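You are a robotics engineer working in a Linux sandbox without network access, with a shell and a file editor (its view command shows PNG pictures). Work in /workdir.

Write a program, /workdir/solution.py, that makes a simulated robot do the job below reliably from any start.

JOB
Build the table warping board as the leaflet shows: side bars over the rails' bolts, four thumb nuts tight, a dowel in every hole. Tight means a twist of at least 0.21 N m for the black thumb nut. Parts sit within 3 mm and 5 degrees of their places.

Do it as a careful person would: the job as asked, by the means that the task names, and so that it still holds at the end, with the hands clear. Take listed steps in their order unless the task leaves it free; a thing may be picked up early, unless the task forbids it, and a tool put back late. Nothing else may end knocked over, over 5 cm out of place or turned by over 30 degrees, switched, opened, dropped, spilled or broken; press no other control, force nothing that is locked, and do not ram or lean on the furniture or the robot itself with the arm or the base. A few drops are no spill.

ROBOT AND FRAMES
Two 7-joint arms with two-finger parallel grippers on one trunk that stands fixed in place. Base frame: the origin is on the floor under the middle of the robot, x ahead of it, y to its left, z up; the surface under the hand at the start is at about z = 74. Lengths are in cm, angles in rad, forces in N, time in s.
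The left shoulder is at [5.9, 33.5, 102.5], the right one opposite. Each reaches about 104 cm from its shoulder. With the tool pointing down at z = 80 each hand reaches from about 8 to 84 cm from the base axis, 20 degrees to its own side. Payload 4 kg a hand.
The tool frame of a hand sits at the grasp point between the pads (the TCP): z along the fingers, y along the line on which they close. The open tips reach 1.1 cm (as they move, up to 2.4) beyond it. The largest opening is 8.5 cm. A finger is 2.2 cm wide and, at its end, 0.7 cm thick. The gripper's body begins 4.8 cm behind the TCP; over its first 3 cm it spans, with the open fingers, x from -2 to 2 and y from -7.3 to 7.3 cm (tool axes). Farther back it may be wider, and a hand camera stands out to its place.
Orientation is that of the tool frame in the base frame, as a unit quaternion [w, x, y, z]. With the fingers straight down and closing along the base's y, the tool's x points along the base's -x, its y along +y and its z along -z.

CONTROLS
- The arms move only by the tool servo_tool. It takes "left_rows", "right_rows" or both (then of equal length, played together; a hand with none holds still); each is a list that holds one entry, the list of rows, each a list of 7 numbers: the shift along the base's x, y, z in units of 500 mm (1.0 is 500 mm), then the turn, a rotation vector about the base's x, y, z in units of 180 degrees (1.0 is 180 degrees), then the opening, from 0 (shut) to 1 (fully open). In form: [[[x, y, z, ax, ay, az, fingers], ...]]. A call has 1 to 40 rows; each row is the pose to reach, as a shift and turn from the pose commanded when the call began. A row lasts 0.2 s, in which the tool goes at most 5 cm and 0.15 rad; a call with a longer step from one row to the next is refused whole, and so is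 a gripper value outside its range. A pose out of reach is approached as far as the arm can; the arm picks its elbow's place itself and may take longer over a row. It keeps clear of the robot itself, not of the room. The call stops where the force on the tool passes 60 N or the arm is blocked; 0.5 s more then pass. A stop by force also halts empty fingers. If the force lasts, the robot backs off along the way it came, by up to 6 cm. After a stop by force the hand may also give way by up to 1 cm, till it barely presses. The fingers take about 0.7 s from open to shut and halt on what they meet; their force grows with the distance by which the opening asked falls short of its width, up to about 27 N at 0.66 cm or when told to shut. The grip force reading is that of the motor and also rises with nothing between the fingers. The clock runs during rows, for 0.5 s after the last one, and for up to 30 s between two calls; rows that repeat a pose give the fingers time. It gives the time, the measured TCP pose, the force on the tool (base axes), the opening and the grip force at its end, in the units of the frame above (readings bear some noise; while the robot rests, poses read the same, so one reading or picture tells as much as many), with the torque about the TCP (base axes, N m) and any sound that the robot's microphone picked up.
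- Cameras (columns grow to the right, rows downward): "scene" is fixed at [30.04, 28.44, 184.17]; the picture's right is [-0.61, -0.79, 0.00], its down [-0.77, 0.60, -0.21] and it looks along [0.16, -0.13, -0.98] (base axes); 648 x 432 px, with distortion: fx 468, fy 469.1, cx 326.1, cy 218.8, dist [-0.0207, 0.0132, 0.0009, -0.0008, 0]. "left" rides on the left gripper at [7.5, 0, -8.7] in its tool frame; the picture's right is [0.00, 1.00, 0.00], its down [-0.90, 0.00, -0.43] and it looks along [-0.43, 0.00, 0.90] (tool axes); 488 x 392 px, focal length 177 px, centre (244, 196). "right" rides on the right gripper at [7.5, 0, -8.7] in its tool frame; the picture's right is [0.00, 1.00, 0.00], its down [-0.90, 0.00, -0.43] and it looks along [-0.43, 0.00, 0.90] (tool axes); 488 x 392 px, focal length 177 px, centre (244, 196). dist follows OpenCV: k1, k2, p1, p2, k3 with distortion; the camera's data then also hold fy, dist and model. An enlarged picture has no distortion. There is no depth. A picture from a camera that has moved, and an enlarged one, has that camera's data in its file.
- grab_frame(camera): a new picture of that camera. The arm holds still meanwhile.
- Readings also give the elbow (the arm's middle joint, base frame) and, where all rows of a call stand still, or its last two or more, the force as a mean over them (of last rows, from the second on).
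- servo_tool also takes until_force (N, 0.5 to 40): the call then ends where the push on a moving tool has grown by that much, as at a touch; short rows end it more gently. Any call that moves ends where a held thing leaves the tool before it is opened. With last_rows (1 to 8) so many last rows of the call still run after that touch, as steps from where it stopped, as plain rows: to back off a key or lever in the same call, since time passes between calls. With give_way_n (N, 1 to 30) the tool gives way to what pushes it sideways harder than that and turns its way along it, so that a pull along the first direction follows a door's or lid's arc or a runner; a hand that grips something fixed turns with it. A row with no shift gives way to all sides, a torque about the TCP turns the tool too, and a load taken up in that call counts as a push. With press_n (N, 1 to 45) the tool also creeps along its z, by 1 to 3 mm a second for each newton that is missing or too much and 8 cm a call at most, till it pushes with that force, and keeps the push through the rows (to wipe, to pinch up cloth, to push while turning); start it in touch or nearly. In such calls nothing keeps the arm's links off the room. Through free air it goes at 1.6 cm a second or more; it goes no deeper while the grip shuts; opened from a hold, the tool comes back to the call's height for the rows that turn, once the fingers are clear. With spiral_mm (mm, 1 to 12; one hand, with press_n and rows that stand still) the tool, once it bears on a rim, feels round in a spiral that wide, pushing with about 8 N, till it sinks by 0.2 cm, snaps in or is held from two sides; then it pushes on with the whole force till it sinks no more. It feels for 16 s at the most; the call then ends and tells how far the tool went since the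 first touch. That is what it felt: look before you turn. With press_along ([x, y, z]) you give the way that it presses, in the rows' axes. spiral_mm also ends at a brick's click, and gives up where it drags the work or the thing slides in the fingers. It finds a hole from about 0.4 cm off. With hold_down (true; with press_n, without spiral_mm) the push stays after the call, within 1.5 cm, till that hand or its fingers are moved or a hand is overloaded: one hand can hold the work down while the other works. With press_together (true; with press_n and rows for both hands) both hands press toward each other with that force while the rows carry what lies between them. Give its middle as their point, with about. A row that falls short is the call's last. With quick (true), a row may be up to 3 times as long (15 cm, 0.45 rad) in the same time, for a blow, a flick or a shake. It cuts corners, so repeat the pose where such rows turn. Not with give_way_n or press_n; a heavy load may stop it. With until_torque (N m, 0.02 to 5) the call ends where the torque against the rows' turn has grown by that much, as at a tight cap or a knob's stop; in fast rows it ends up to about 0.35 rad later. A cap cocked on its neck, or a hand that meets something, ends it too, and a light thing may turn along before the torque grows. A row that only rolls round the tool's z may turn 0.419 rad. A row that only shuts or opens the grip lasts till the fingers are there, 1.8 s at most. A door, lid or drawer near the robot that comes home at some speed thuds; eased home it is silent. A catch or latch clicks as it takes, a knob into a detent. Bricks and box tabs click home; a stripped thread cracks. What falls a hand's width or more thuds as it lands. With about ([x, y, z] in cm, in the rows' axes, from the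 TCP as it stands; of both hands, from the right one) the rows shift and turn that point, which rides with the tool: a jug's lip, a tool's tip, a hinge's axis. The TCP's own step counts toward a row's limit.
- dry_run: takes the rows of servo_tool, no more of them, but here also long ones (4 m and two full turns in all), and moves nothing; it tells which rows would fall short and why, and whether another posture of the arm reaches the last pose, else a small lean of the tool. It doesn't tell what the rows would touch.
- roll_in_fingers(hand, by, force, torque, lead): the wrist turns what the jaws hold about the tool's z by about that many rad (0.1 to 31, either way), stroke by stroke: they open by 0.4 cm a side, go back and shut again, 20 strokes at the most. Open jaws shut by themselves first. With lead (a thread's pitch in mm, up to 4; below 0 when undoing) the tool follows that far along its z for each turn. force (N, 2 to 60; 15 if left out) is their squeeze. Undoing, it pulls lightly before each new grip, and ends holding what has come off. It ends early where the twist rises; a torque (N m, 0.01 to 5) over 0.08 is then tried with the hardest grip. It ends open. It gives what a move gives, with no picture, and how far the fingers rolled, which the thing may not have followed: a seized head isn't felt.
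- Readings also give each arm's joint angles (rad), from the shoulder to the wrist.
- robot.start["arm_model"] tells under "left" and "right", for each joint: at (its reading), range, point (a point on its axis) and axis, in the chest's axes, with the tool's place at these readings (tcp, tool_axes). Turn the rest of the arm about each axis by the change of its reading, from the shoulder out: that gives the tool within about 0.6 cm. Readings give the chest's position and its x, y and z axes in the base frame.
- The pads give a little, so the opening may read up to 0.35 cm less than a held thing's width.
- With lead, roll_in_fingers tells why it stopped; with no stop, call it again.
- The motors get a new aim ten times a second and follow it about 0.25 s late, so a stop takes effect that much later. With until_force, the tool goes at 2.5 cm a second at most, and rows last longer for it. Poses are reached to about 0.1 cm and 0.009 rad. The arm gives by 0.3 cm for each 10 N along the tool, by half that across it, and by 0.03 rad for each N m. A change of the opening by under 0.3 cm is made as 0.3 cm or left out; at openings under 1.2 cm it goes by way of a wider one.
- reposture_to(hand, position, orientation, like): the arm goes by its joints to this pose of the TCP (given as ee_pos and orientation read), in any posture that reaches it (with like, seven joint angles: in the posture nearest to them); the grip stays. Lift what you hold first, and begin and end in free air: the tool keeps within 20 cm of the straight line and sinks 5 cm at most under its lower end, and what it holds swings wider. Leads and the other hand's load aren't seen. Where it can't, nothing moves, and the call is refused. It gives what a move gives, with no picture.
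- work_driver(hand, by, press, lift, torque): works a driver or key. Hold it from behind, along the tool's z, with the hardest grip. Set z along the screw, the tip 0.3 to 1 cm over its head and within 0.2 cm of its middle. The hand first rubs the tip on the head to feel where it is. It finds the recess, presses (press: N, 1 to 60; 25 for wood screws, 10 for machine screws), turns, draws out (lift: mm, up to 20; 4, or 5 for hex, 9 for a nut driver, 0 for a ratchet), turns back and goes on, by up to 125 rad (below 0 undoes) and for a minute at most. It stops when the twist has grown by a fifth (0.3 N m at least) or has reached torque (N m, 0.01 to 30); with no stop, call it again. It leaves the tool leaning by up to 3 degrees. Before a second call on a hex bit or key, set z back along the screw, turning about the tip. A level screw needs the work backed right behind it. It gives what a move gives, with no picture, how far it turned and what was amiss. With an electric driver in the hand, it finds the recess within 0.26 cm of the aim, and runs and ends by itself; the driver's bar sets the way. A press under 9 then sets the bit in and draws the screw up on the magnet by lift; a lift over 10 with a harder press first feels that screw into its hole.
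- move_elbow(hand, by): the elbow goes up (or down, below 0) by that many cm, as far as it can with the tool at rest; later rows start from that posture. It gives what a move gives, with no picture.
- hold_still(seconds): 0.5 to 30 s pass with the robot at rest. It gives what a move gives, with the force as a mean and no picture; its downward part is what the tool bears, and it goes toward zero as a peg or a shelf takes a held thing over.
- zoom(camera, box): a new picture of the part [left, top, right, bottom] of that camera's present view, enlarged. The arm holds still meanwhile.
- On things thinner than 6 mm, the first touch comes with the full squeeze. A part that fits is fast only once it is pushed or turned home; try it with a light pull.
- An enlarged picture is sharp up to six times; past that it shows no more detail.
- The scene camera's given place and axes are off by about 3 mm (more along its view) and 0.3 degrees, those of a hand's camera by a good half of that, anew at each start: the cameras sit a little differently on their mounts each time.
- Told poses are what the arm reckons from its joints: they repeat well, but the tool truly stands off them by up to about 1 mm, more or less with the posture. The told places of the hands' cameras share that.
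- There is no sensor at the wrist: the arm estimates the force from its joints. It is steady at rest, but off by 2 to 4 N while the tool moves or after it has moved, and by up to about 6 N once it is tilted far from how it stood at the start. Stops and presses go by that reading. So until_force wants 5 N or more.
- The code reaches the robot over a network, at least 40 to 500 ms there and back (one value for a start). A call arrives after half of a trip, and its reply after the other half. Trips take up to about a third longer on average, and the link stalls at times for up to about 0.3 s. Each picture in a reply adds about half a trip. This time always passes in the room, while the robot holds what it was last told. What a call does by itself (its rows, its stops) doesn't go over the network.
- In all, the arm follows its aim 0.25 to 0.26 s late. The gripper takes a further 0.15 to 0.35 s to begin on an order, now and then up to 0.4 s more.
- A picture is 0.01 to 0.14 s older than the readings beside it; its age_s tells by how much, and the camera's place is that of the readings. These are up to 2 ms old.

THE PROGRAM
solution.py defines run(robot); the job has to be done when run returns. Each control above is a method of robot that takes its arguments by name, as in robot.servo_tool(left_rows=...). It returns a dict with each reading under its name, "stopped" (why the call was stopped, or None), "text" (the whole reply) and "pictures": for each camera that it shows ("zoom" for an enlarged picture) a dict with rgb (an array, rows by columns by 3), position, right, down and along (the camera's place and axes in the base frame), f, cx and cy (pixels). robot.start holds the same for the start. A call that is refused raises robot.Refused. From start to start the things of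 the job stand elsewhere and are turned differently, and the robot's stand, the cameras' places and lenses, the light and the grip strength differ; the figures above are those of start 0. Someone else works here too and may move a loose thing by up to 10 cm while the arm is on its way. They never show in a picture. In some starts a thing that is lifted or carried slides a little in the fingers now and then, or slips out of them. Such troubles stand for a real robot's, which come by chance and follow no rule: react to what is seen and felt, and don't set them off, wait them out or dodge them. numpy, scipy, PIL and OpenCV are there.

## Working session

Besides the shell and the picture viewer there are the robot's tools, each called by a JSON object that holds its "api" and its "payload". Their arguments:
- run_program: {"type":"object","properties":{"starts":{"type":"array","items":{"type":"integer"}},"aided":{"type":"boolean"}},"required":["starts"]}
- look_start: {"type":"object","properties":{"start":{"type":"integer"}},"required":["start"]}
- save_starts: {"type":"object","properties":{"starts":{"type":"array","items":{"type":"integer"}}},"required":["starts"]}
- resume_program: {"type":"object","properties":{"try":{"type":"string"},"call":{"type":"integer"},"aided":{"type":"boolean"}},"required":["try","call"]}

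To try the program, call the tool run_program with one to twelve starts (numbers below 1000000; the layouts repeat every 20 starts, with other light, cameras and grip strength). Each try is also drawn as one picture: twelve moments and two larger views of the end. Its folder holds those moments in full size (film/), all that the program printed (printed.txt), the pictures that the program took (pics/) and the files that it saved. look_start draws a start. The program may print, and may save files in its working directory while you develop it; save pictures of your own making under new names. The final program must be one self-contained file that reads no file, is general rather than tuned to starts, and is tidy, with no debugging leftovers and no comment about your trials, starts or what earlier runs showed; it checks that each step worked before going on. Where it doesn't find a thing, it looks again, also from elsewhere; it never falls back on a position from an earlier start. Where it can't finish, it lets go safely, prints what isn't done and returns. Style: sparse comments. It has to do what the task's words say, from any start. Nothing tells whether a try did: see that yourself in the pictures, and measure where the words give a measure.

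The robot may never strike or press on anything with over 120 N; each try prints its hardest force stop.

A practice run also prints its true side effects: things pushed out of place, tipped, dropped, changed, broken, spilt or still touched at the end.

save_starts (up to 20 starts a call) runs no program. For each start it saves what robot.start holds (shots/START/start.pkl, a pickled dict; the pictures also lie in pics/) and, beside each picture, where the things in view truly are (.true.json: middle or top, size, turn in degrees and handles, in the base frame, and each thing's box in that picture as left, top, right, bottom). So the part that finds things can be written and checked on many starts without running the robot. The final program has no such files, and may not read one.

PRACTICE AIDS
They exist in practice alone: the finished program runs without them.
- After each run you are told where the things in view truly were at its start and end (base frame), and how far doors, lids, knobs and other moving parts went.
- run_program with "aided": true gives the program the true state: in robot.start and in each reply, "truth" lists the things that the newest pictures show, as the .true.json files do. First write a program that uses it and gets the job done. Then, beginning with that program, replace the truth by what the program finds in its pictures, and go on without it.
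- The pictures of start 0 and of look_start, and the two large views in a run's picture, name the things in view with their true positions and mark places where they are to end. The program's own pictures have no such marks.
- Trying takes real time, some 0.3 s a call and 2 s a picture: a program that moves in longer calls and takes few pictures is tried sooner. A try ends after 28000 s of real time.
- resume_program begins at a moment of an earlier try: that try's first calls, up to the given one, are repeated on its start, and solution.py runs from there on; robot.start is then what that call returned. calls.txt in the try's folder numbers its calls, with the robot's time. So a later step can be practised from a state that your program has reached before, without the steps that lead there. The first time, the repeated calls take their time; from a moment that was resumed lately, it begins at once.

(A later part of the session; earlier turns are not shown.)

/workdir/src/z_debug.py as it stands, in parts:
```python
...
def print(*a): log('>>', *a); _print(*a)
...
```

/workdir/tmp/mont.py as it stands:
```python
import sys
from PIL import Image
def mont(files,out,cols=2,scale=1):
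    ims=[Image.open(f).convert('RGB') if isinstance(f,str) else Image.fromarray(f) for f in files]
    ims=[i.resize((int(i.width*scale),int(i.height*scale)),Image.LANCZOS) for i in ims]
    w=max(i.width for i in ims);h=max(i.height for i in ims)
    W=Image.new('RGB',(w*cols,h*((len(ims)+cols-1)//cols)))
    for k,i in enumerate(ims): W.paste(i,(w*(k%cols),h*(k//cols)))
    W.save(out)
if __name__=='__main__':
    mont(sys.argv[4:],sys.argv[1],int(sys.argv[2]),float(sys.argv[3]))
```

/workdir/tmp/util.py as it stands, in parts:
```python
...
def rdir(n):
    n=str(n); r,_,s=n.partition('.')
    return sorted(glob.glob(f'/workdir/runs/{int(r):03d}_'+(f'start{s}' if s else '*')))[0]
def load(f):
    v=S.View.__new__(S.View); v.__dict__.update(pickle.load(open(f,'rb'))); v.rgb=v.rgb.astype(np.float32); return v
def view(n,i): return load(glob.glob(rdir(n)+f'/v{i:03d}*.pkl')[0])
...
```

```bash
cd /workdir && W=190 ./lg 031_start14 | sed -n '200,312p' | grep -v -E '^carry|^settled'
```

```text
nut 2 [30.24 40.23 78.2 ] 0.011 0.78
on bolt [-0.04  0.09  1.8 ]
rolled 5.096 5.1 0 0 [-0.17  0.03 -0.07]
TROUBLE the left hand did not get where it should (out of reach)
unwound [-0.12  0.07 -0.11  1.55  0.01  1.52  0.01]
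STATE 489
frame True [54.96, 25.53, 74.03] -87.28 ('foot', [0.18, -23.97], -0.03) ('right', [16.1, -12.07], 0.28) ('left', [-15.85, -12.04], 0.58)
nut 1 [30.17 40.27 78.09] 0.8
nut 2 [30.17 40.28 78.12] 0.017 0.8
on bolt [-0.07  0.13  1.72]
rolled 5.096 5.1 0 0 [-0.05  0.   -0.09]
TROUBLE the left hand did not get where it should (out of reach)
unwound [-0.05  0.07 -0.04  1.56  0.    1.52  0.01]
STATE 510
frame True [54.89, 25.57, 74.04] -87.37 ('foot', [0.18, -23.97], -0.04) ('right', [16.1, -12.07], 0.29) ('left', [-15.85, -12.04], 0.55)
nut 1 [30.17 40.31 77.99] 0.77
nut 2 [30.17 40.33 78.01] 0.011 0.78
on bolt [-0.03  0.1   1.61]
rolled 5.096 5.1 0 0 [ 0.02 -0.06 -0.05]
TROUBLE the left hand did not get where it should (out of reach)
unwound [-0.15  0.07 -0.14  1.55  0.01  1.52  0.01]
STATE 531
frame True [54.95, 25.57, 74.04] -87.41 ('foot', [0.19, -23.97], -0.0) ('right', [16.11, -12.07], 0.28) ('left', [-15.84, -12.04], 0.57)
nut 1 [30.19 40.34 77.89] 0.78
nut 2 [30.17 40.35 77.9 ] 0.017 0.79
on bolt [-0.09  0.11  1.5 ]
rolled 2.112 2.1 1 0 [0.01 0.05 0.  ]
rolled 0.628 2.7 2 0 [ 0.04  0.02 -0.04]
nut 1 [30.21 40.36 77.87] 0.78
nut 2 [30.19 40.38 77.89] 0.013 0.79
on bolt [-0.07  0.14  1.49]
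frame True [54.94, 25.56, 74.02] -87.45 ('foot', [0.19, -23.97], -0.01) ('right', [16.12, -12.06], 0.3) ('left', [-15.85, -12.04], 0.59)
STATE 550
DOWEL left [53.5  -0.64 85.8 ] [144.56   0.  ] 182.50595256404952
in rack [ 0.06 -0.09 -0.01] [ 0.18 -0.21 -0.01] [1. 1. 1.] [1.   0.66 0.85]
in hand [-0.05 -0.    0.17] [-0.17 -0.03  0.17] [1.   0.95 0.95]
hole [-0.04  0.05  0.  ] 1.0
dowel down -0.1954162466372935
pushed -0.20541624663728442
stands [-0.02 -0.01  0.06] [ 0.14 -0.02  0.06] [0.94 0.57 0.96]
STATE 570
DOWEL left [49.1  -0.84 85.8 ] [141.75   0.  ] 176.66677956826595
in rack [-0.05  0.11 -0.  ] [ 0.05  0.   -0.  ] [1. 1. 1.] [1.   0.65 0.89]
in hand [-0.05 -0.03  0.25] [-0.25 -0.01  0.25] [1.   0.96 0.92]
hole [-0.03  0.04  0.  ] 1.0
dowel down -0.25744044761637497
pushed -0.2874404476163761
stands [-0.06 -0.    0.04] [ 0.1  -0.02  0.05] [0.93 0.68 0.95]
STATE 591
DOWEL left [44.5  -0.84 85.8 ] [138.6   0. ] 170.9474113041734
in rack [0.07 0.08 0.  ] [0.11 0.02 0.  ] [1. 1. 1.] [1.   0.65 0.91]
FORCED DROP 3 14
TROUBLE the load is not in the fingers
frame True [54.9, 25.58, 74.03] -87.46 ('foot', [0.18, -23.99], -0.03) ('right', [16.11, -12.06], 0.3) ('left', [-15.84, -12.04], 0.54)
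stands [ 0.04 -0.28 -0.33] [ 0.02  0.01 -0.33] [0.21 0.51 0.11]
tops [0.93 0.85 0.81 0.8  0.75 0.7  0.69 0.67 0.63]
rack 9 [[44.6, -5.5], [49.2, -5.5], [44.6, -9.9], [49.2, -9.9], [53.6, -5.3], [53.6, -9.9], [44.6, -14.5], [49.2, -14.3], [53.6, -14.3]]
fallen? [np.float32(0.62), np.float32(0.09), np.float32(0.07), np.float32(0.05)]
fallen [46.07  2.76 77.03] [47.59 13.66 77.02] [1. 1. 1.]
STATE 630
fallen [46.07  2.75 77.01] [47.6  13.65 77.03] [1. 1. 1.]
to hole left 2.8 [47.5  12.94 78.71  1.43  0.65  0.  ] ('head', 2) 102.20807674503845
lies [-0.01  0.03  0.01] [-0.01  0.03  0.04] [1. 1. 1.]
at fallen 0.006229212382166338
in hand [-0.07  0.    0.27] [ 0.13 -0.01  0.02] [0.95 0.94 0.6 ]
hole [-0.02 -0.    0.  ] 1.0
dowel down 1.5750818156479482
in hand [0.   0.02 0.18] [ 0.15 -0.02 -0.01] [0.98 0.94 0.53]
hole [ 0.02 -0.01  0.  ] 1.0
dowel down 1.4811825484132441
spiral 1.2811825484132555
in hand [-0.37 -0.05  0.68] [0.19 0.01 0.06] [0.99 0.94 0.31]
hole [ 0.01 -0.    0.  ] 1.0
dowel down 1.090491866097011
pushed 1.080491866097006
stands [0.44 0.17 0.2 ] [ 0.04 -0.35  0.22] [0.8  0.88 0.21]
TROUBLE the dowel does not stand in its hole
frame True [54.94, 25.2, 74.04] -87.45 ('foot', [-0.21, -23.98], 0.0) ('right', [15.71, -12.06], 0.28) ('left', [-16.24, -12.03], 0.57)
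stands [-0.35 -0.04  0.  ] [-0.03  0.32  0.01] [0.18 0.44 0.21]
tops [0.9  0.84 0.8  0.79 0.76 0.69 0.69 0.67 0.64]
rack 9 [[44.6, -5.5], [49.2, -5.5], [44.6, -9.9], [49.2, -9.9], [53.6, -5.3], [53.6, -9.9], [44.6, -14.5], [49.0, -14.5], [53.6, -14.3]]
fallen? [np.float32(0.37), np.float32(0.07), np.float32(0.05), np.float32(0.02)]
fallen [54.9  25.37 76.07] [54.94 30.16 85.97] [1.   1.   0.45]
STATE 709
fallen [54.9  25.37 76.07] [54.94 30.14 85.98] [1.   1.   0.44]
to hole left 2.8 [54.96 31.3  86.91  1.56  0.78  0.  ] ('head', 2) 170.54674912324157
lies [0.   0.04 0.03] [0.03 0.1  0.  ] [0.98 1.   0.  ]
at fallen 0.02995769459026576
in hand [-0.08  0.06  0.04] [-0.12 -0.03  0.02] [0.98 0.95 0.65]
hole [-0.04  0.41  0.  ] 0.95
dowel down -0.04443693977680141
pushed -0.07443693977678834
stands [-0.46 -0.02  0.11] [ 0.13 -0.05  0.13] [0.96 0.86 0.95]
STATE 736
```

```bash
cd /workdir && ls runs/031_start14 | grep -v pkl; ls runs/031_start14/film; cat tmp/mm.py; cat tmp/util.py; grep -n "view" runs/031_start14/log.txt | tail -3
```

```text
calls.txt
film
film.png
log.txt
pics
printed.txt
solution.py
00_0s.png
01_51s.png
02_107s.png
03_195s.png
04_311s.png
05_502s.png
06_791s.png
07_981s.png
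08_1221s.png
09_1586s.png
10_1954s.png
11_2295s.png
import sys
from util import *
ims=[]
cols=int(sys.argv[1]); sc=float(sys.argv[2])
for a in sys.argv[3:]:
    r,i=a.split(':')
    for k in i.split(','):
        im=u8(view(r,int(k)).rgb); im=cv2.resize(im,None,fx=sc,fy=sc,interpolation=cv2.INTER_AREA); cv2.putText(im,f'{r}:{k}',(5,15),0,0.5,(255,255,0)); ims.append(im)
mont(ims,'/workdir/tmp/m.png',cols)
import pickle,glob,sys,numpy as np,cv2
sys.path.insert(0,'/workdir/tmp')
from mont import mont
import importlib.util,types
S=types.ModuleType('S')
exec(''.join(open(f).read() for f in sorted(glob.glob('/workdir/src/[a-y]_*.py'))),S.__dict__)
S.log=print
np.set_printoptions(suppress=True,precision=3,linewidth=180)
def rdir(n):
    n=str(n); r,_,s=n.partition('.')
    return sorted(glob.glob(f'/workdir/runs/{int(r):03d}_'+(f'start{s}' if s else '*')))[0]
def load(f):
    v=S.View.__new__(S.View); v.__dict__.update(pickle.load(open(f,'rb'))); v.rgb=v.rgb.astype(np.float32); return v
def view(n,i): return load(glob.glob(rdir(n)+f'/v{i:03d}*.pkl')[0])
def views(n,ids=None):
    fs=sorted(glob.glob(rdir(n)+'/v[0-9]*.pkl'))
    return [load(f) for i,f in enumerate(fs) if ids is None or i in ids]
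def u8(x): return np.clip(np.nan_to_num(x),0,255).astype(np.uint8)
if __name__=='__main__':
    n=sys.argv[1]; ids=[int(a) for a in sys.argv[3:]]
    ims=[]
    for i in ids:
        im=u8(view(n,i).rgb); cv2.putText(im,str(i),(5,15),0,0.5,(255,255,0)); ims.append(im)
    mont(ims,'/workdir/tmp/m.png',int(sys.argv[2]))
1553:  view 299 call 1099
1559:  view 300 call 1103
1570:  view 301 call 1110
```

View /workdir/runs/031_start14/film.png

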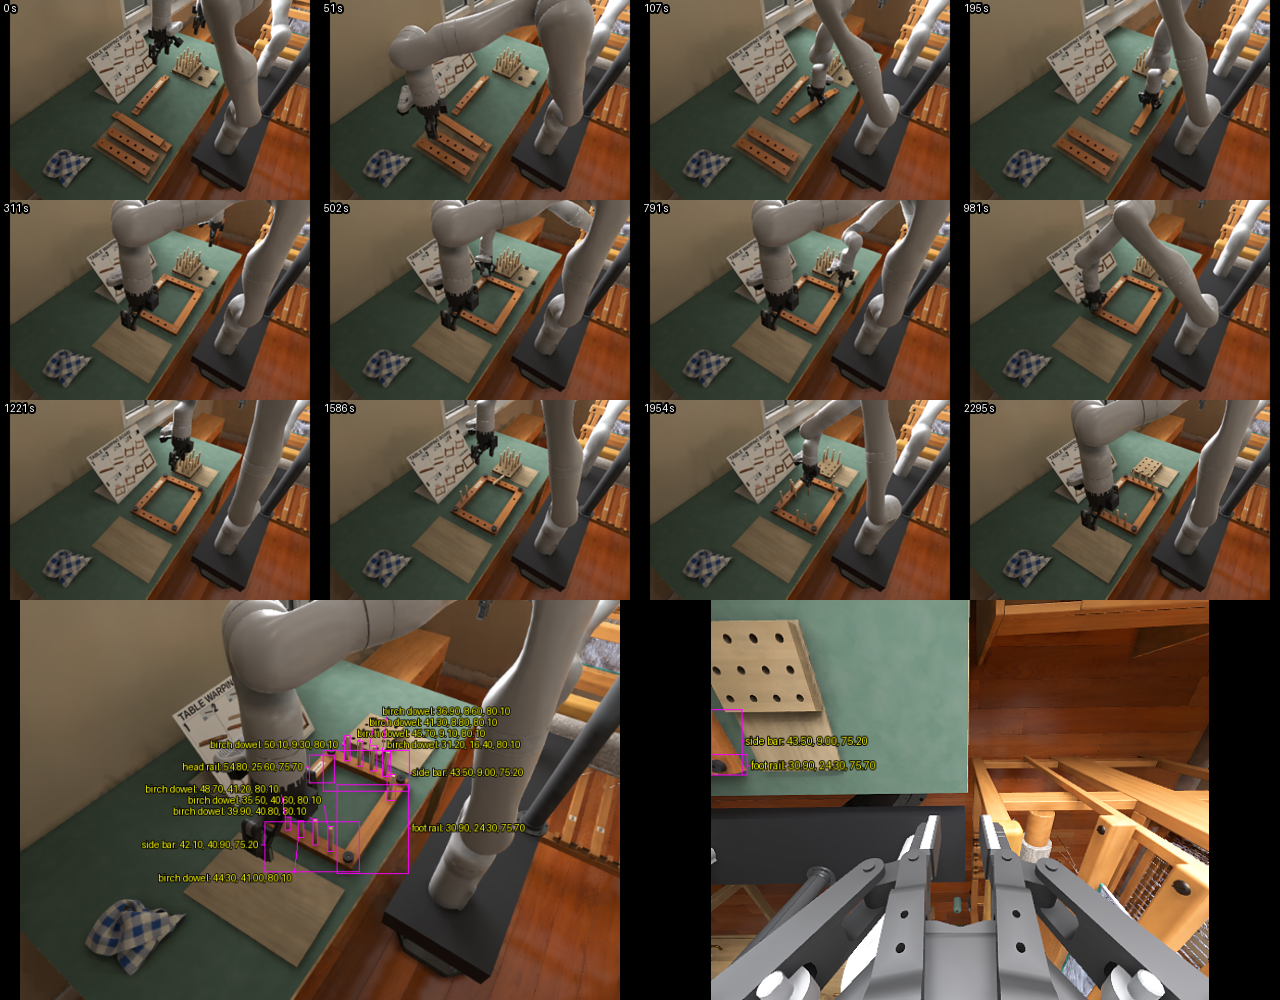

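```bash
cd /workdir && cat > tmp/tr.py <<'E'
import sys
from util import *
# track truth of dowels through views: print changes
run=sys.argv[1]; pat=sys.argv[2] if len(sys.argv)>2 else 'dowel'
last={}
for i,f in enumerate(sorted(glob.glob(rdir(run)+'/v[0-9]*.pkl'))):
    t=pickle.load(open(f,'rb')).get('truth')
    if not t: continue
    if i==0 and len(sys.argv)>3: print(t)
    items=t if isinstance(t,list) else t.get('things',t)
    for it in items:
        n=it.get('name')
        if pat not in n: continue
        p=np.array(it.get('middle',it.get('top')))
        if n not in last or np.linalg.norm(p-last[n])>0.5:
            print(i,n,p)
            last[n]=p
E
cd tmp; python3 - <<'E'
from util import *
v=view('31.14',290); print(type(v.truth)); print(str(v.truth)[:1500])
E
```

```text
<class 'list'>
[{'name': 'head rail', 'centre': [54.8, 25.6, 75.7], 'size': [36.0, 4.0, 3.4], 'yaw': -87.0, 'tilt': 0, 'foot_top_z': [74.0, 77.4]}, {'name': 'foot rail', 'centre': [30.9, 24.3, 75.7], 'size': [36.0, 4.0, 3.4], 'yaw': -87.0, 'tilt': 0, 'foot_top_z': [74.0, 77.4]}, {'name': 'side bar', 'centre': [43.5, 9.0, 75.2], 'size': [4.0, 28.0, 2.4], 'yaw': -87.0, 'tilt': 0, 'foot_top_z': [74.0, 76.4]}, {'name': 'side bar', 'centre': [42.1, 40.9, 75.2], 'size': [4.0, 28.0, 2.4], 'yaw': -87.0, 'tilt': 0, 'foot_top_z': [74.0, 76.4]}, {'name': 'birch dowel', 'centre': [55.1, 25.5, 80.1], 'size': [1.2, 1.2, 11.0], 'yaw': 81.0, 'tilt': 4, 'foot_top_z': [74.6, 85.7]}, {'name': 'birch dowel', 'centre': [31.2, 16.4, 80.1], 'size': [1.2, 1.2, 11.0], 'yaw': -63.0, 'tilt': 0, 'foot_top_z': [74.6, 85.6]}, {'name': 'birch dowel', 'centre': [39.9, 40.8, 80.1], 'size': [1.2, 1.2, 11.0], 'yaw': -30.0, 'tilt': 0, 'foot_top_z': [74.6, 85.6]}, {'name': 'birch dowel', 'centre': [45.7, 9.1, 80.1], 'size':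 [1.2, 1.2, 11.0], 'yaw': -70.0, 'tilt': 0, 'foot_top_z': [74.6, 85.6]}, {'name': 'birch dowel', 'centre': [52.8, 25.8, 79.4], 'size': [1.2, 1.2, 11.0], 'yaw': 25.0, 'tilt': 16, 'foot_top_z': [73.9, 84.9]}, {'name': 'birch dowel', 'centre': [35.5, 40.6, 80.1], 'size': [1.2, 1.2, 11.0], 'yaw': -36.0, 'tilt': 0, 'foot_top_z': [74.6, 85.6]}, {'name': 'birch dowel', 'centre': [41.3, 8.8, 80.1], 'size': [1.2, 1.2, 11.0], 'yaw': -59.0, 'tilt': 180, 'foot_top_z': [74.6, 85.6]}, {'name': 'birch dowel', 'centre': [48
```

```bash
cd /workdir/tmp && cat > tr.py <<'E'
import sys
from util import *
run=sys.argv[1]; pat=sys.argv[2]; a,b=int(sys.argv[3]),int(sys.argv[4])
prev=[]
for i,f in enumerate(sorted(glob.glob(rdir(run)+'/v[0-9]*.pkl'))):
    if not a<=i<=b: continue
    t=pickle.load(open(f,'rb')).get('truth')
    if not t: continue
    new=[(it['centre'],it['tilt']) for it in t if pat in it['name']]
    out=[n for n in new if all(np.linalg.norm(np.subtract(n[0],p[0]))>0.35 or abs(n[1]-p[1])>3 for p in prev)]
    prev+=out
    if out: print(i,out)
E
python3 tr.py 31.14 dowel 130 215; grep -n -E "view|STATE|stands|TROUBLE" ../runs/031_start14/log.txt | awk -F: '$1>850' | head -120 | cut -c1-90 | tr '\n' ';' | sed 's/  view/v/g' | cut -c1-4000
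```

```text
130 [([44.5, -0.8, 80.3], 0), ([44.5, -5.3, 80.3], 0), ([44.5, -9.8, 80.3], 0), ([44.5, -14.3, 80.3], 0), ([49.0, -0.8, 80.3], 0), ([49.0, -5.3, 80.3], 0), ([49.0, -9.8, 80.3], 0), ([49.0, -14.3, 80.3], 0), ([53.5, -0.8, 80.3], 0), ([53.5, -5.3, 80.3], 0), ([53.5, -9.8, 80.3], 0), ([53.5, -14.3, 80.3], 0)]
158 [([49.3, 30.8, 81.8], 0)]
159 [([53.6, 35.5, 83.6], 0)]
160 [([54.4, 35.6, 80.1], 0)]
162 [([48.3, 27.5, 81.5], 0)]
163 [([53.8, 30.6, 83.6], 1)]
164 [([54.6, 30.6, 80.1], 0)]
166 [([46.8, 8.2, 77.0], 90)]
183 [([47.9, 25.3, 82.3], 0)]
184 [([54.7, 26.5, 83.6], 2)]
188 [([54.6, 26.3, 83.9], 6)]
189 [([54.9, 27.8, 81.0], 26)]
207 [([47.8, 24.9, 81.9], 0), ([44.7, 25.3, 82.5], 23)]
208 [([53.8, 25.3, 83.5], 1), ([50.7, 25.7, 84.1], 23)]
209 [([55.1, 25.5, 80.1], 3), ([52.8, 25.8, 79.4], 16)]
211 [([36.9, 20.4, 81.6], 0)]
212 [([30.7, 15.3, 83.1], 1)]
213 [([31.2, 16.4, 80.1], 0)]
215 [([38.5, 34.2, 81.7], 0)]
862:TROUBLE the load is not in the fingers;865:v 166 call 604;868:v 167 call 606;870:v 168 call 608;872:v 169 call 610;873:stands [ 0.04 -0.28 -0.33] [ 0.02  0.01 -0.33] [0.21 0.51 0.11];876:v 170 call 613;878:v 171 call 615;880:v 172 call 617;885:v 173 call 620;887:v 174 call 622;889:v 175 call 624;892:v 176 call 626;894:v 177 call 628;896:v 178 call 630;898:STATE 630;900:v 179 call 632;902:v 180 call 634;904:v 181 call 636;908:v 182 call 638;918:v 183 call 645;924:v 184 call 649;935:v 185 call 656;941:v 186 call 660;956:v 187 call 670;962:v 188 call 674;973:v 189 call 681;974:stands [0.44 0.17 0.2 ] [ 0.04 -0.35  0.22] [0.8  0.88 0.21];975:TROUBLE the dowel does not stand in its hole;977:v 190 call 683;980:v 191 call 685;982:v 192 call 687;984:v 193 call 689;985:stands [-0.35 -0.04  0.  ] [-0.03  0.32  0.01] [0.18 0.44 0.21];988:v 194 call 692;990:v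 195 call 694;992:v 196 call 696;997:v 197 call 699;999:v 198 call 701;1001:v 199 call 703;1004:v 200 call 705;1006:v 201 call 707;1008:v 202 call 709;1010:STATE 709;1012:v 203 call 711;1014:v 204 call 713;1016:v 205 call 715;1020:v 206 call 717;1030:v 207 call 724;1036:v 208 call 728;1048:v 209 call 736;1049:stands [-0.46 -0.02  0.11] [ 0.13 -0.05  0.13] [0.96 0.86 0.95];1050:STATE 736;1054:v 210 call 739;1063:v 211 call 746;1069:v 212 call 750;1081:v 213 call 758;1082:stands [0.   0.06 0.2 ] [0.07 0.18 0.2 ] [0.97 0.33 0.94];1083:STATE 758;1089:v 214 call 763;1098:v 215 call 770;1104:v 216 call 774;1115:v 217 call 781;1116:stands [-0.03 -0.01  0.01] [0.13 0.02 0.01] [0.99 0.55 0.71];1117:STATE 781;1120:v 218 call 783;1132:TROUBLE the load is not in the fingers;1135:v 219 call 794;1138:v 220 call 796;1140:v 221 call 798;1142:v 222 call 800;1143:stands [ 0.05 -0.03 -0.35] [-0.03  0.09 -0.35] [0.2  0.5  0.01];1146:v 223 call 803;1148:v 224 call 805;1150:v 225 call 807;1155:v 226 call 810;1157:v 227 call 812;1159:v 228 call 814;1162:v 229 call 816;1164:v 230 call 818;1166:v 231 call 820;1168:STATE 820;1170:v 232 call 822;1172:v 233 call 824;1174:v 234 call 826;1180:v 235 call 830;1191:v 236 call 838;1197:v 237 call 842;1209:v 238 call 850;1210:stands [ 0.16 -0.09  0.12] [ 0.22 -0.1   0.12] [1.   0.94 0.68];1211:STATE 850;1217:v 239 call 855;1226:v 240 call 862;1232:v 241 call 866;1243:v 242 call 873;1244:stands [-0.06 -0.04 -0.03] [ 0.14  0.   -0.03] [0.99 0.55 0.64];1245:STATE 873;1249:v 243 call 876;1261:TROUBLE the load is not in the fingers;1264:v 244 call 887;1267:v 245 call 889;1269:v 246 call 891;1271:v 247 call 893;1272:stands [-0.03 -0.07 -0.32] [ 0.01  0.1  -0.32] [0.21 0.52 0.01];1275:v 248 call 896;1277:v 249 call 898;1279:v 250 call 900;1284:v 251 call 903;1286:v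 252 call 905;1288:v 253 call 907;1291:v 254 call 909;1293:v 255 call 911;1295:v 256 call 913;1297:STATE 913;1299:v 257 call 915;1301:v 258 call 917;1303:v 259 call 919;1309:v 260 call 923;1320:v 261 call 931;1326:v 262 call 935;
```

```bash
cd /workdir/tmp && python3 mm.py 4 0.62 31.14:183,184,186,188,189,206,207,209; sed -n '905,975p' ../runs/031_start14/log.txt | cut -c1-190
```

```text
fallen [46.07  2.75 77.01] [47.6  13.65 77.03] [1. 1. 1.]
to hole left 2.8 [47.5  12.94 78.71  1.43  0.65  0.  ] ('head', 2) 102.20807674503845
  [1609] l [47.52 12.87 81.16] [82.1 37.1  0.1] F [ 0.9  0.2 -2.1] M [0.0, 0.15, -0.15] w 2.81 j [-0.6  1.1 -1.   1.9  0.4  0.6  1.3]
  view 182 call 638
lies [-0.01  0.03  0.01] [-0.01  0.03  0.04] [1. 1. 1.]
  [1610] l [47.48 12.96 80.19] [82.1 37.1  0.2] F [ 1.1  0.7 -1. ] M [-0.1, 0.22, -0.09] w 2.81 j [-0.6  1.1 -1.   1.9  0.4  0.6  1.3]
  [1612] l [47.46 12.94 78.62] [82.1 37.1  0.3] F [ 0.1 -0.2 -2.3] M [-0.13, 0.07, -0.04] w 2.81 j [-0.6  1.1 -1.   1.9  0.4  0.6  1.3]
at fallen 0.006229212382166338
  [1613] l [47.46 12.95 78.62] [82.2 37.   0.1] F [ 0.1 -0.2 -2.1] M [-0.11, 0.06, -0.03] w 1.15 j [-0.6  1.1 -1.   1.9  0.4  0.6  1.3]
  [1614] l [47.47 12.98 80.14] [82.1 37.1  0.3] F [ 0.7 -0.8 -3.6] M [-0.24, 0.1, -0.25] w 1.15 j [-0.6  1.1 -1.   1.9  0.4  0.6  1.3]
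carry 21 [80.0, 80.6, 81.2, 82.3, 83.0, 83.6, 84.2, 84.8, 85.4, 85.4, 85.4, 85.6, 86.0, 86.3, 86.6, 86.8, 86.9, 87.0, 87.0, 87.0, 87.0]
  [1615] l [47.48 12.9  80.02] [82.1 37.1  0.2] F [ 0.5 -0.4 -3.3] M [-0.23, 0.13, -0.2] w 1.15 j [-0.6  1.1 -1.   1.9  0.4  0.6  1.3]
  [1620] l [48.26 23.69 86.99] [102.2 -53.1  -0.1] F [-0.1  1.1  1.8] M [-0.31, 0.01, -0.04] w 1.15 j [ 0.5  1.  -0.3  1.3  0.7  1.7  0.4]
  view 183 call 645
in hand [-0.07  0.    0.27] [ 0.13 -0.01  0.02] [0.95 0.94 0.6 ]
carry 5 [87.0, 87.0, 88.3, 88.3, 88.3]
  [1621] l [48.25 23.7  87.04] [102.2 -53.1   0. ] F [-0.7  1.5  2.1] M [-0.46, 0.04, -0.13] w 1.15 j [ 0.5  1.  -0.3  1.3  0.7  1.7  0.4]
  [1622] l [54.99 25.09 88.24] [102.1 -51.    0.1] F [-0.7  1.9  2.3] M [-0.53, -0.11, -0.01] w 1.15 j [ 0.4  1.  -0.3  1.1  0.8  1.8  0.6]
  [1623] l [55.   25.07 88.39] [102.1 -51.    0.1] F [-0.7  1.9  1.8] M [-0.56, -0.05, -0.03] w 1.15 j [ 0.4  1.  -0.3  1.1  0.8  1.8  0.6]
  view 184 call 649
hole [-0.02 -0.    0.  ] 1.0
  [1624] l [55.18 24.09 87.24] [102.1 -51.1   0. ] F [-0.6  1.7  0.3] M [-0.27, 0.05, -0.03] w 1.15 j [ 0.4  1.1 -0.3  1.1  0.8  1.8  0.6]
settled 0 0.037
  [1625] l [55.19 24.04 86.66] [102.3 -51.   -0. ] F [-0.9  1.5  2.4] M [-0.33, 0.12, -0.18] w 1.15 j [ 0.4  1.1 -0.3  1.1  0.8  1.8  0.6] stopped in row 4 (left hand): the force on the tool
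  [1626] l [55.24 24.04 86.66] [102.3 -51.   -0. ] F [-1.   1.8  1.4] M [-0.25, 0.06, -0.14] w 1.15 j [ 0.4  1.1 -0.3  1.1  0.8  1.8  0.6] stopped in row 3 (left hand): the force on the tool
dowel down 1.5750818156479482
  [1627] l [55.21 24.08 88.16] [102.3 -50.9  -0.1] F [-1.4  2.7  1.8] M [-0.47, -0.04, -0.17] w 1.15 j [ 0.4  1.1 -0.3  1.1  0.8  1.8  0.6]
carry 5 [88.3, 88.3, 88.3, 87.0, 87.0]
  [1628] l [55.22 24.1  88.24] [102.1 -51.    0.1] F [-1.9  3.   1.4] M [-0.44, -0.06, -0.23] w 1.15 j [ 0.4  1.1 -0.3  1.1  0.8  1.8  0.6]
  [1629] l [48.2  23.73 87.12] [101.9 -51.   -0.1] F [-0.3  2.4  1.1] M [-0.37, -0.06, -0.11] w 1.15 j [ 0.4  1.  -0.3  1.4  0.7  1.7  0.4]
  view 185 call 656
in hand [0.   0.02 0.18] [ 0.15 -0.02 -0.01] [0.98 0.94 0.53]
carry 5 [87.2, 87.2, 88.4, 88.4, 88.4]
  [1630] l [48.23 23.78 87.17] [101.8 -51.1   0. ] F [-0.5  2.7  1.1] M [-0.46, -0.07, -0.1] w 1.15 j [ 0.4  1.  -0.3  1.3  0.7  1.7  0.4]
  [1632] l [54.93 25.26 88.42] [102.2 -50.   -0.4] F [0.1 1.8 2.2] M [-0.52, 0.01, -0.02] w 1.15 j [ 0.4  1.  -0.3  1.1  0.8  1.7  0.6]
  [1632] l [54.89 25.11 88.57] [102.3 -50.2  -0.9] F [0.2 2.1 1.7] M [-0.54, 0.03, 0.0] w 1.15 j [ 0.4  1.  -0.3  1.1  0.8  1.7  0.6]
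  view 186 call 660
hole [ 0.02 -0.01  0.  ] 1.0
  [1633] l [55.17 24.14 87.39] [102.3 -50.3  -0.9] F [-0.4  2.9  0.6] M [-0.4, 0.01, 0.03] w 1.15 j [ 0.4  1.1 -0.3  1.1  0.8  1.7  0.6]
  [1634] l [55.09 24.16 87.43] [102.  -50.   -0.5] F [-0.7  1.6  1.4] M [-0.31, 0.1, 0.08] w 1.15 j [ 0.4  1.1 -0.3  1.1  0.8  1.7  0.6]
  [1636] l [55.25 24.15 87.4 ] [102.2 -50.   -0.2] F [-0.2  1.9  2.2] M [-0.44, 0.08, 0.03] w 1.15 j [ 0.4  1.1 -0.3  1.1  0.8  1.8  0.6]
settled 2 0.048
  [1637] l [55.24 24.16 86.71] [102.2 -49.9  -0.3] F [-1.4  2.   2.8] M [-0.41, 0.01, -0.11] w 1.15 j [ 0.4  1.1 -0.3  1.1  0.8  1.7  0.6] stopped in row 4 (left hand): the force on the tool
  [1638] l [55.24 24.15 86.71] [102.2 -49.9  -0.3] F [-1.6  1.9  2.1] M [-0.36, -0.03, -0.09] w 1.15 j [ 0.4  1.1 -0.3  1.1  0.8  1.7  0.6] stopped in row 3 (left hand): the force on the too
dowel down 1.4811825484132441
  [1655] l [55.3  23.81 86.51] [102.8 -50.   -0.8] F [-1.   3.3  8.3] M [-0.25, -0.03, -0.03] w 1.18 j [ 0.4  1.1 -0.2  1.1  0.8  1.7  0.6] the left tool went since the first touch: [0.04, -
spiral 1.2811825484132555
  [1656] l [55.17 23.82 87.61] [102.3 -49.8  -0.4] F [-0.6  1.6  0.6] M [-0.19, 0.03, -0.06] w 1.18 j [ 0.4  1.1 -0.2  1.1  0.8  1.8  0.6]
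carry 5 [88.4, 88.4, 88.4, 87.2, 87.2]
  [1657] l [55.19 23.79 88.07] [102.5 -49.9  -0.4] F [-1.3  2.   0.1] M [-0.22, 0.03, -0.16] w 1.18 j [ 0.4  1.  -0.2  1.1  0.8  1.8  0.6]
  [1658] l [48.03 23.86 86.95] [101.6 -49.8  -0.1] F [-0.8  2.2  1.2] M [-0.42, 0.02, -0.08] w 1.18 j [ 0.5  0.9 -0.3  1.4  0.7  1.6  0.4]
  view 187 call 670
in hand [-0.37 -0.05  0.68] [0.19 0.01 0.06] [0.99 0.94 0.31]
carry 5 [87.4, 87.4, 88.7, 88.7, 88.7]
  [1660] l [48.05 23.87 87.1 ] [101.6 -49.9   0.1] F [-1.   1.9  0.7] M [-0.37, -0.01, -0.14] w 1.18 j [ 0.5  0.9 -0.3  1.4  0.7  1.6  0.4]
  [1662] l [54.91 25.09 88.5 ] [102.2 -45.5  -0. ] F [-2.3  2.3  0.3] M [-0.39, -0.18, -0.16] w 1.18 j [ 0.4  1.  -0.3  1.2  0.7  1.7  0.6]
  [1662] l [54.91 25.11 88.59] [102.2 -45.5  -0. ] F [-2.2  1.9  0.8] M [-0.36, -0.16, -0.18] w 1.18 j [ 0.4  1.  -0.3  1.2  0.7  1.7  0.6]
  view 188 call 674
hole [ 0.01 -0.    0.  ] 1.0
  [1663] l [55.17 24.17 87.58] [102.1 -45.6   0.1] F [-1.9  2.4  1.5] M [-0.48, -0.19, -0.21] w 1.18 j [ 0.4  1.  -0.3  1.1  0.7  1.7  0.6]
settled 0 0.037
  [1665] l [55.18 24.14 86.61] [102.2 -45.5  -0. ] F [-1.4  2.6  2.3] M [-0.4, -0.04, -0.03] w 1.18 j [ 0.4  1.  -0.2  1.1  0.7  1.7  0.6] stopped in row 5 (left hand): the force on the tool
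  [1666] l [55.18 24.13 86.61] [102.2 -45.4   0.1] F [-0.9  2.5  2.6] M [-0.47, 0.0, 0.03] w 1.18 j [ 0.4  1.  -0.2  1.1  0.7  1.7  0.6] stopped in row 3 (left hand): the force on the tool c
dowel down 1.090491866097011
  [1667] l [55.18 24.13 86.6 ] [102.2 -45.6   0.1] F [-1.6  2.8  2.2] M [-0.39, -0.02, -0.06] w 1.18 j [ 0.4  1.  -0.2  1.1  0.7  1.7  0.6] stopped in row 4 (left hand): the force on the too
pushed 1.080491866097006
  [1668] l [55.18 24.14 86.59] [102.2 -45.5   0.2] F [-1.3  2.5  1.1] M [-0.4, -0.05, -0.06] w 2.77 j [ 0.4  1.  -0.2  1.1  0.7  1.7  0.6]
  [1670] l [55.17 24.17 92.06] [102.2 -45.5  -0. ] F [-1.4  2.8  1.5] M [-0.36, -0.04, -0.12] w 2.77 j [ 0.4  0.9 -0.2  1.1  0.7  1.8  0.6]
  view 189 call 681
stands [0.44 0.17 0.2 ] [ 0.04 -0.35  0.22] [0.8  0.88 0.21]
TROUBLE the dowel does not stand in its hole
```

View /workdir/tmp/m.png

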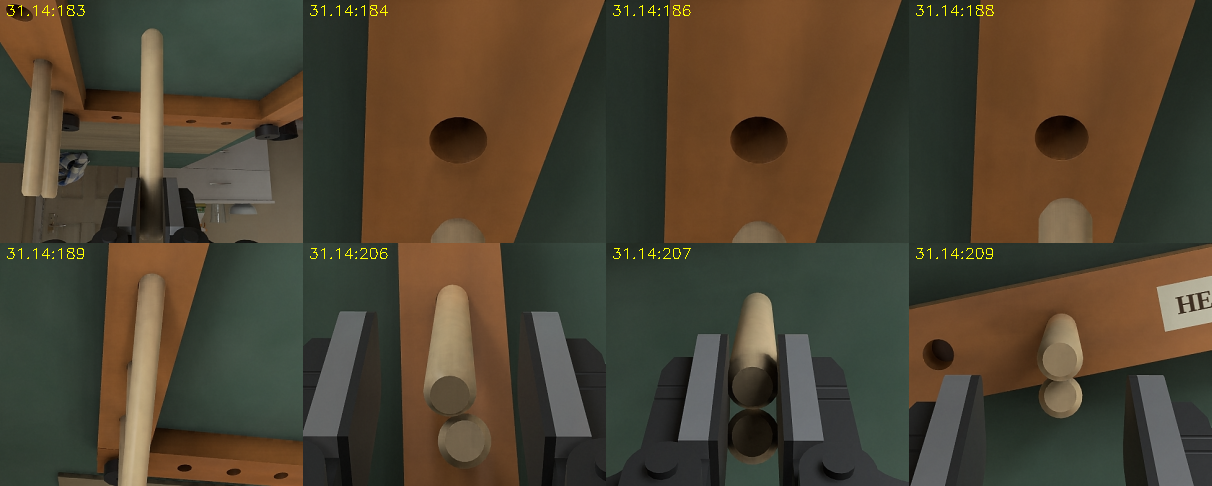

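```bash
cd /workdir && cat src/i_nuts.py
```

```text
NUT_WIDTH, NUT_LEAD, NUT_TURNS = 2.68, 0.1, 42.0
NUT_TORQUES = (0.33, 0.29, 0.26)
NUT_BODY = NUT_RADIUS * circle(8) - NUT_HEIGHT * UP
PITCHES = (0, 0.15, -0.15, 0.3, -0.3, 0.45, -0.45, 0.6, -0.6, 0.78, -0.78)


class NutWork:
    """Sets the thumb nuts on the bolts and runs them tight."""

    def __init__(self, bench):
        self.bench, self.beams = bench, bench.beams
        self.brought, self.threaded = set(), set()
        self.skins = {opening: hand_skin(opening) for opening in (4.2, 3.4)}

    def fit_all(self):
        bench = self.bench
        attempt(lambda: calibrate(bench.right, bench.locate("right"), CLEAR_HEIGHT), bench.let_go, 3)
        bench.find_rack()
        for bolt in BOLTS:
            attempt(lambda: self.fit(bolt), self.recover, 8)

    def recover(self):
        """Looks for the nut where the lower hand is."""
        place = min(self.bench.arms, key=lambda arm: arm.pos[2]).pos
        self.bench.let_go()
        self.bench.spot_nuts(self.bench.lookout(np.maximum(place - [3, 0, 0], [32, -40, 0])))

    def fit(self, bolt):
        self.bench.follow_frame()
        for _ in range(4):
            if bolt not in self.brought:
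                self.bring(bolt)
        self.tighten(bolt)
        for _ in range(3):
            if len(self.brought) > 1 or self.square(bolt):
                break

    def bolt_point(self, bolt):
        """Where a bolt passes the upper face of its bar."""
        rail, bar = bolt
        on_rail = self.beams[rail](bolt_place("head", bar))
        on_bar = self.beams[bar]([12 * np.sign(self.beams[bar].inverse()(on_rail)[0]), 0, THICK])
        return at_height(on_bar + np.clip(on_rail - on_bar, -0.1, 0.1) / 2, TABLE + THICK)

    def examine(self, arm, point, level=False):
        """The pose of the upper face of the nut near a point, from two pictures; None if there is no nut."""
        arm.go(arm.viewpoint(point, 15.5, ahead=5.5), CLEAR_HEIGHT, opening=FULL_OPENING)
        views = [arm.look(point, 4.5)]
        spots = spot_nuts(views[0], point[2])[0]
        spots = spots[apart(spots, point) < 2.5]
        nut, share = fit_nut(views, Pose.flat(spots[0] if len(spots) else point, 0), 0.5, 0.05)
        log("nut 1", nut.pos, round(share, 2))
        if share < 0.55 and not len(spots):
            return None
        eye = views[0].origin - arm.pos
        places = [at_height(nut.pos - eye + way, arm.aim[2]) for way in 7.5 * circle(8)]
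        places = [place for place in places if arm.reach_margin(place, arm.aim[3:]) > 0] or [arm.aim[:3]]

        def worth(place):
            sight = np.linspace(nut.pos, (nut.pos + place + eye) / 2, 6)
            return apart(sight[:, None], self.bench.dowels()).min(initial=3) + 0.5 * min(apart(place, arm.pos), 8)

        arm.move(max(places, key=worth))
        views.append(arm.look(nut.pos, 3.0))
        nut, share = fit_nut(views, nut, 0.5, 0.01) if level else fit_loose_nut(views, nut(-NUT_SIDE / 2 * UP))
        log("nut 2", nut.pos, round(nut.tilt, 3), round(share, 2))
        return nut if share > (0.58 if level else 0.68) and nut.pos[2] > TABLE + 0.8 else None

    def loose_nuts(self, bolt):
        """Finds nuts one by one: first those on the frame, then those that lie well for this bolt."""
        bench = self.bench
        places = bench.lookouts(bench.rack.mean(0) - [8, 0, 0])
        fitted = np.reshape([self.bolt_point(other) for other in self.brought], (-1, 3))
        passed, missing = fitted, len(BOLTS) - len(fitted)
        while missing:
            spots = bench.nuts[apart(bench.nuts[:, None], passed).min(1, initial=9) > 2]
            if len(spots):
                on_frame = np.abs(self.beams["head"].inverse()(spots) - [0, -12, 0])[:, :2] < [21, 17]
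                far = apart(spots, bench.left.shoulder) * (1 if bolt[1] == "right" else -1)
                point = spots[np.argmax(far + 200 * on_frame.all(1))]
                arm = bench.nearest_arm(at_height(point, CLEAR_HEIGHT))
                nut = self.examine(arm, point)
                passed = np.vstack([passed, point])
                bench.nuts = bench.nuts[apart(bench.nuts, point) > 0]
                if nut is not None and apart(fitted, nut.pos).min(initial=9) > 1:
                    bench.nuts = np.vstack([bench.nuts[apart(bench.nuts, nut.pos) > 2.5], nut.pos])
                    passed, missing = np.vstack([passed, nut.pos]), missing - 1
                    yield nut, arm.look(nut.pos, 6.0)
            elif (arm := next(places, None)) is not None:
                bench.spot_nuts(arm)
            else:
                return

    def grasps(self, nut, view):
        """The ways to take a nut, best first: gap to other things, arm, opening, pose and pitch against the nut."""
        grid = plane_grid(at_height(nut.pos, TABLE + BOARD), 5.0, 0.5)
        raised = ~bare_table(view, grid, 2.0) & (apart(grid, nut.pos) > NUT_RADIUS + 0.5)
        around = np.vstack([self.bench.obstacles(), cylinders(grid[raised] - 0.25 * UP, 0.1)])
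        around = around[(apart(around, nut.pos) > 0.01) & (apart(around, nut.pos) < 18)]
        options = []
        for pitch, spin, depth in itertools.product(PITCHES, np.arange(24) * PI / 12, (1.1, 0.7)):
            axes = nut.axes @ tool_axes((spin, pitch, 0))
            tips = nut(-(depth - 0.7 * abs(np.sin(pitch))) * UP) + 0.5 * abs(np.sin(pitch)) * axes[:, 2]
            if axes[2, 2] > -0.66 or abs(axes[2, 1]) > 0.5:
                continue
            for opening, skin in self.skins.items():
                if (tips + skin @ axes.T)[:, 2].min() < TABLE + 0.1:
                    continue
                gap = clearance(skin, tips, tool_angles(axes, 0), around)
                for arm in self.bench.arms:
                    grasp = np.r_[tips - tip_depth(NUT_WIDTH) * axes[:, 2], tool_angles(axes, arm.easy_yaw(tips))]
                    if arm.can_work(grasp, CLEAR_HEIGHT):
                        worth = 4 * min(gap, 0.5) + depth - 1.5 * abs(pitch) + 0.2 * opening - arm.effort(grasp)
                        options.append((worth, gap, arm, opening, grasp, pitch))
        return [option[1:] for option in sorted(options, key=lambda option: -option[0])]

    def landings(self, arm, pitch, point):
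        """The poses in which this hand can set a nut level on a point, easiest first."""
        dowels, found = self.bench.dowels(), []
        for yaw in arm.easy_yaw(point) + np.array(sorted(np.linspace(-2.1, 2.1, 15), key=abs)):
            poses = [facing(point + 2 * UP + back * unit(yaw), 1.4, (yaw, pitch, 0), 0) for back in (0, 2)]
            if all(arm.can_work(pose, CLEAR_HEIGHT)
                   and clearance(self.skins[4.2], pose[:3] - 2.4 * UP, pose[3:], dowels) > 0.8 for pose in poses):
                found.append(poses[0])
        return found

    def plan(self, bolt):
        """A nut and a way to take it to the bolt, or else to a place inside the frame that both arms reach."""
        relays = self.beams["head"]([[6, -12, 0], [0, -9, 0]])
        tight_ones = []
        for nut, view in self.loose_nuts(bolt):
            nut = nut if nut.tilt > 0.08 else Pose.flat(nut.pos, 0)
            options = self.grasps(nut, view)
            for relay in (None, *relays):
                point = self.bolt_point(bolt) if relay is None else relay
                landings = {(arm, pitch): self.landings(arm, pitch, point) for arm in self.bench.arms
                            for pitch in PITCHES if abs(pitch) <= 0.3 or relay is not None}
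                for gap, arm, opening, grasp, pitch in options:
                    end = next((end for end in landings.get((arm, pitch), ()) if arm.can_turn(grasp, end)), None)
                    if end is not None:
                        found = nut, arm, opening, grasp, pitch, end[3], relay
                        if gap > 0.15:
                            return found
                        tight_ones.append((gap, found))
        if not tight_ones:
            raise Trouble("no thumb nut is to be seen within reach")
        return max(tight_ones, key=lambda entry: entry[0])[1]

    def bring(self, bolt):
        nut, arm, opening, grasp, pitch, yaw, relay = self.plan(bolt)
        log("plan", arm.side, opening, grasp[:3], np.degrees(grasp[3:]), pitch, np.degrees(yaw), relay)
        held = self.pick(arm, nut, opening, grasp, pitch)
        if relay is None:
            self.put_on(arm, held, self.bolt_point(bolt), yaw)
            self.brought.add(bolt)
        else:
            end = arm.pose_for(Pose.flat(relay + NUT_HEIGHT * UP, yaw), held, yaw)
            self.bench.carry(arm, held(NUT_BODY), detours(arm.aim, end))
            arm.lower(end[2] - 0.3)
            self.bench.nuts = np.vstack([self.bench.nuts, relay + NUT_HEIGHT * UP])
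        arm.grip(4.0)
        arm.rise(3)

    def pick(self, arm, nut, opening, grasp, pitch):
        """Grips a nut; gives its pose in the hand."""
        across = tool_axes(grasp[3:])[:, 1]
        back = np.r_[UP - across[2] * across, 0, 0, 0]
        arm.go(grasp + 3 * back, CLEAR_HEIGHT, opening=opening, speed=12)
        found, share = fit_nut([arm.look(nut.pos, 3.0)], nut, (0.4, 0.4, 0.05), 0.01)
        log("nut 3", found.pos - nut.pos, share)
        if share < 0.6:
            raise Trouble("the thumb nut has moved")
        grasp = grasp + np.r_[found.pos - nut.pos, 0, 0, 0]
        arm.go(grasp + 1.6 * back, speed=6)
        if arm.lower(grasp[:3], force=8) > 0.3:
            raise Trouble("something is in the way at the thumb nut")
        arm.grip(0)
        arm.check_hold(NUT_WIDTH, "thumb nut")
        self.bench.nuts = self.bench.nuts[apart(self.bench.nuts, nut.pos) > 1]
        return Pose(arm.hand.inverse()(found.pos) * [1, 0, 1], tool_axes((0, pitch, 0)).T)

    def put_on(self, arm, held, point, yaw):
        """Carries the nut in the fingers to a bolt and lowers it over the tip."""
        def above(gap, back):
            top = point + (BOLT_TOP - THICK + NUT_HEIGHT + gap) * UP + back * unit(yaw)
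            return arm.pose_for(Pose.flat(top, yaw), held, yaw)

        def see():
            arm.check_hold(NUT_WIDTH, "thumb nut")
            view = arm.look([point, arm.hand(held.pos)], 2.5)
            nut, share = fit_held_nut(view, arm.hand * held)
            log("in hand", (arm.hand * held).inverse()(nut.pos), round(nut.tilt, 3), round(share, 2), nut.pos - point)
            if share < 0.6:
                raise Trouble("the thumb nut cannot be made out in the fingers")
            return view, arm.hand.inverse() * nut

        def sunk():
            return arm.hand(held.pos)[2] < point[2] + BOLT_TOP - THICK + NUT_HEIGHT - 0.11

        self.bench.carry(arm, held(NUT_BODY), detours(arm.aim, above(1.3, 2.0)))
        for _ in range(3):
            arm.go(above(1.3, 2.0), speed=6)
            view, held = see()
            before = point
            point, clear = fit_bolt(view, point)
            log("bolt", point - before, round(clear, 2))
            if clear < 0.5:
                raise Trouble("the bolt is not where it was")
            # The hand gives a little toward its camera as it presses.
            arm.settle(above(0.4, 0.04), [held(-NUT_HEIGHT * UP)], speed=6)
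            arm.lower(above(-0.9, 0)[2], speed=1.0)
            log("nut down", arm.hand(held.pos)[2] - point[2] - 2.4)
            if not sunk():
                arm.move(press_n=8, spiral_mm=4, press_along=[0, 0, -1], rest=2)
                log("spiral", arm.hand(held.pos) - point - 2.4 * UP)
            held = see()[1]
            if sunk() and arm.hand(held.pos)[2] > point[2] + NUT_HEIGHT + 0.2 and apart(arm.hand(held.pos), point) < 1:
                return
            arm.rise(1.5, speed=4)
        raise Trouble("the thumb nut does not go over its bolt")

    def nut_on_bolt(self, bolt):
        """The arm that serves a bolt, and the pose of the nut on it."""
        point = self.bolt_point(bolt) + 1.7 * UP
        arm = self.bench.nearest_arm(point + 1.4 * UP)
        nut = self.examine(arm, point, level=True)
        if nut is None or apart(nut.pos, point) > 1.1 or abs(nut.pos[2] - point[2]) > 0.8:
            if bolt not in self.threaded:
                self.brought.discard(bolt)
            raise Trouble("the thumb nut is not on its bolt")
        log("on bolt", nut.pos - self.bolt_point(bolt))
        return arm, nut

    def over_nut(self, bolt):
        """Takes a hand down around the nut on a bolt; gives the arm and that pose."""
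        arm, nut = self.nut_on_bolt(bolt)
        pose = arm.pose(nut.pos + (tip_depth(NUT_WIDTH) - 1.0) * UP, arm.easy_yaw(nut.pos) + 1.2)
        arm.go(pose + [0, 0, 1.8, 0, 0, 0], CLEAR_HEIGHT, opening=4.2, speed=12)
        if arm.lower(pose[2], force=8) > 0.3:
            raise Trouble("something is in the way at a bolt")
        return arm, pose

    def run_down(self, arm, pose, slack):
        """Turns a nut with at most this slack until it has twice stood the twist; gives how often it did."""
        total, stops, slips = 0.0, 0, 0
        while stops < 2 and slips < 6:
            arm.go(pose - [0, 0, min(total, slack) * NUT_LEAD / (2 * PI), 0, 0, 0], opening=4.2)
            reply = self.bench.robot.roll_in_fingers(hand=arm.side, by=5.1, force=15, lead=10 * NUT_LEAD,
                                                     torque=NUT_TORQUES[min(slips, 2)])
            arm.read(reply)
            arm.adopt()
            arm.opening = arm.width
            stop = reply["stopped"] or ""
            if stop and "twist" not in stop:
                raise Trouble(f"a thumb nut could not be turned ({stop})")
            total += abs(reply.get("fingers rolled", 0)) if stop else 5.1
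            # A weak grip slips round a tight nut before the full twist is reached.
            slips += not stop and (stops > 0 or total > slack)
            stops += bool(stop)
            log("rolled", reply.get("fingers rolled"), round(total, 1), stops, slips, arm.pos - pose[:3])
        arm.rise(3, opening=4.2)
        return stops

    def tighten(self, bolt):
        stops = self.run_down(*self.over_nut(bolt), NUT_TURNS)
        if stops:
            self.threaded.add(bolt)
        down = self.nut_on_bolt(bolt)[1].pos[2] < self.bolt_point(bolt)[2] + NUT_HEIGHT + 0.36
        if down:
            self.threaded.add(bolt)
        if bolt not in self.threaded:
            self.brought.discard(bolt)
        if stops < 2 or not down:
            raise Trouble("a thumb nut does not come tight")

    def square(self, bolt):
        """The first tight nut sets the frame's angles: if they are off, it is eased, moved and tightened again."""
        self.bench.follow_frame()
        head = self.beams["head"]
        shear = head.inverse()(self.beams["foot"].pos)[0]
        if abs(shear) < 0.14:
            return True
        arm, pose = self.over_nut(bolt)
        arm.move(yaw=pose[3] - 1.2)
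        arm.grip(0)
        arm.move(pose[:3] + 0.02 * UP, pose[3])
        pose[:3] += shear * head.axes[:, 0]
        arm.move(pose[:3], speed=1, rest=2)
        arm.grip(4.2)
        if self.run_down(arm, pose, 3.0) < 2:
            raise Trouble("a thumb nut does not come tight again")
        return False
```

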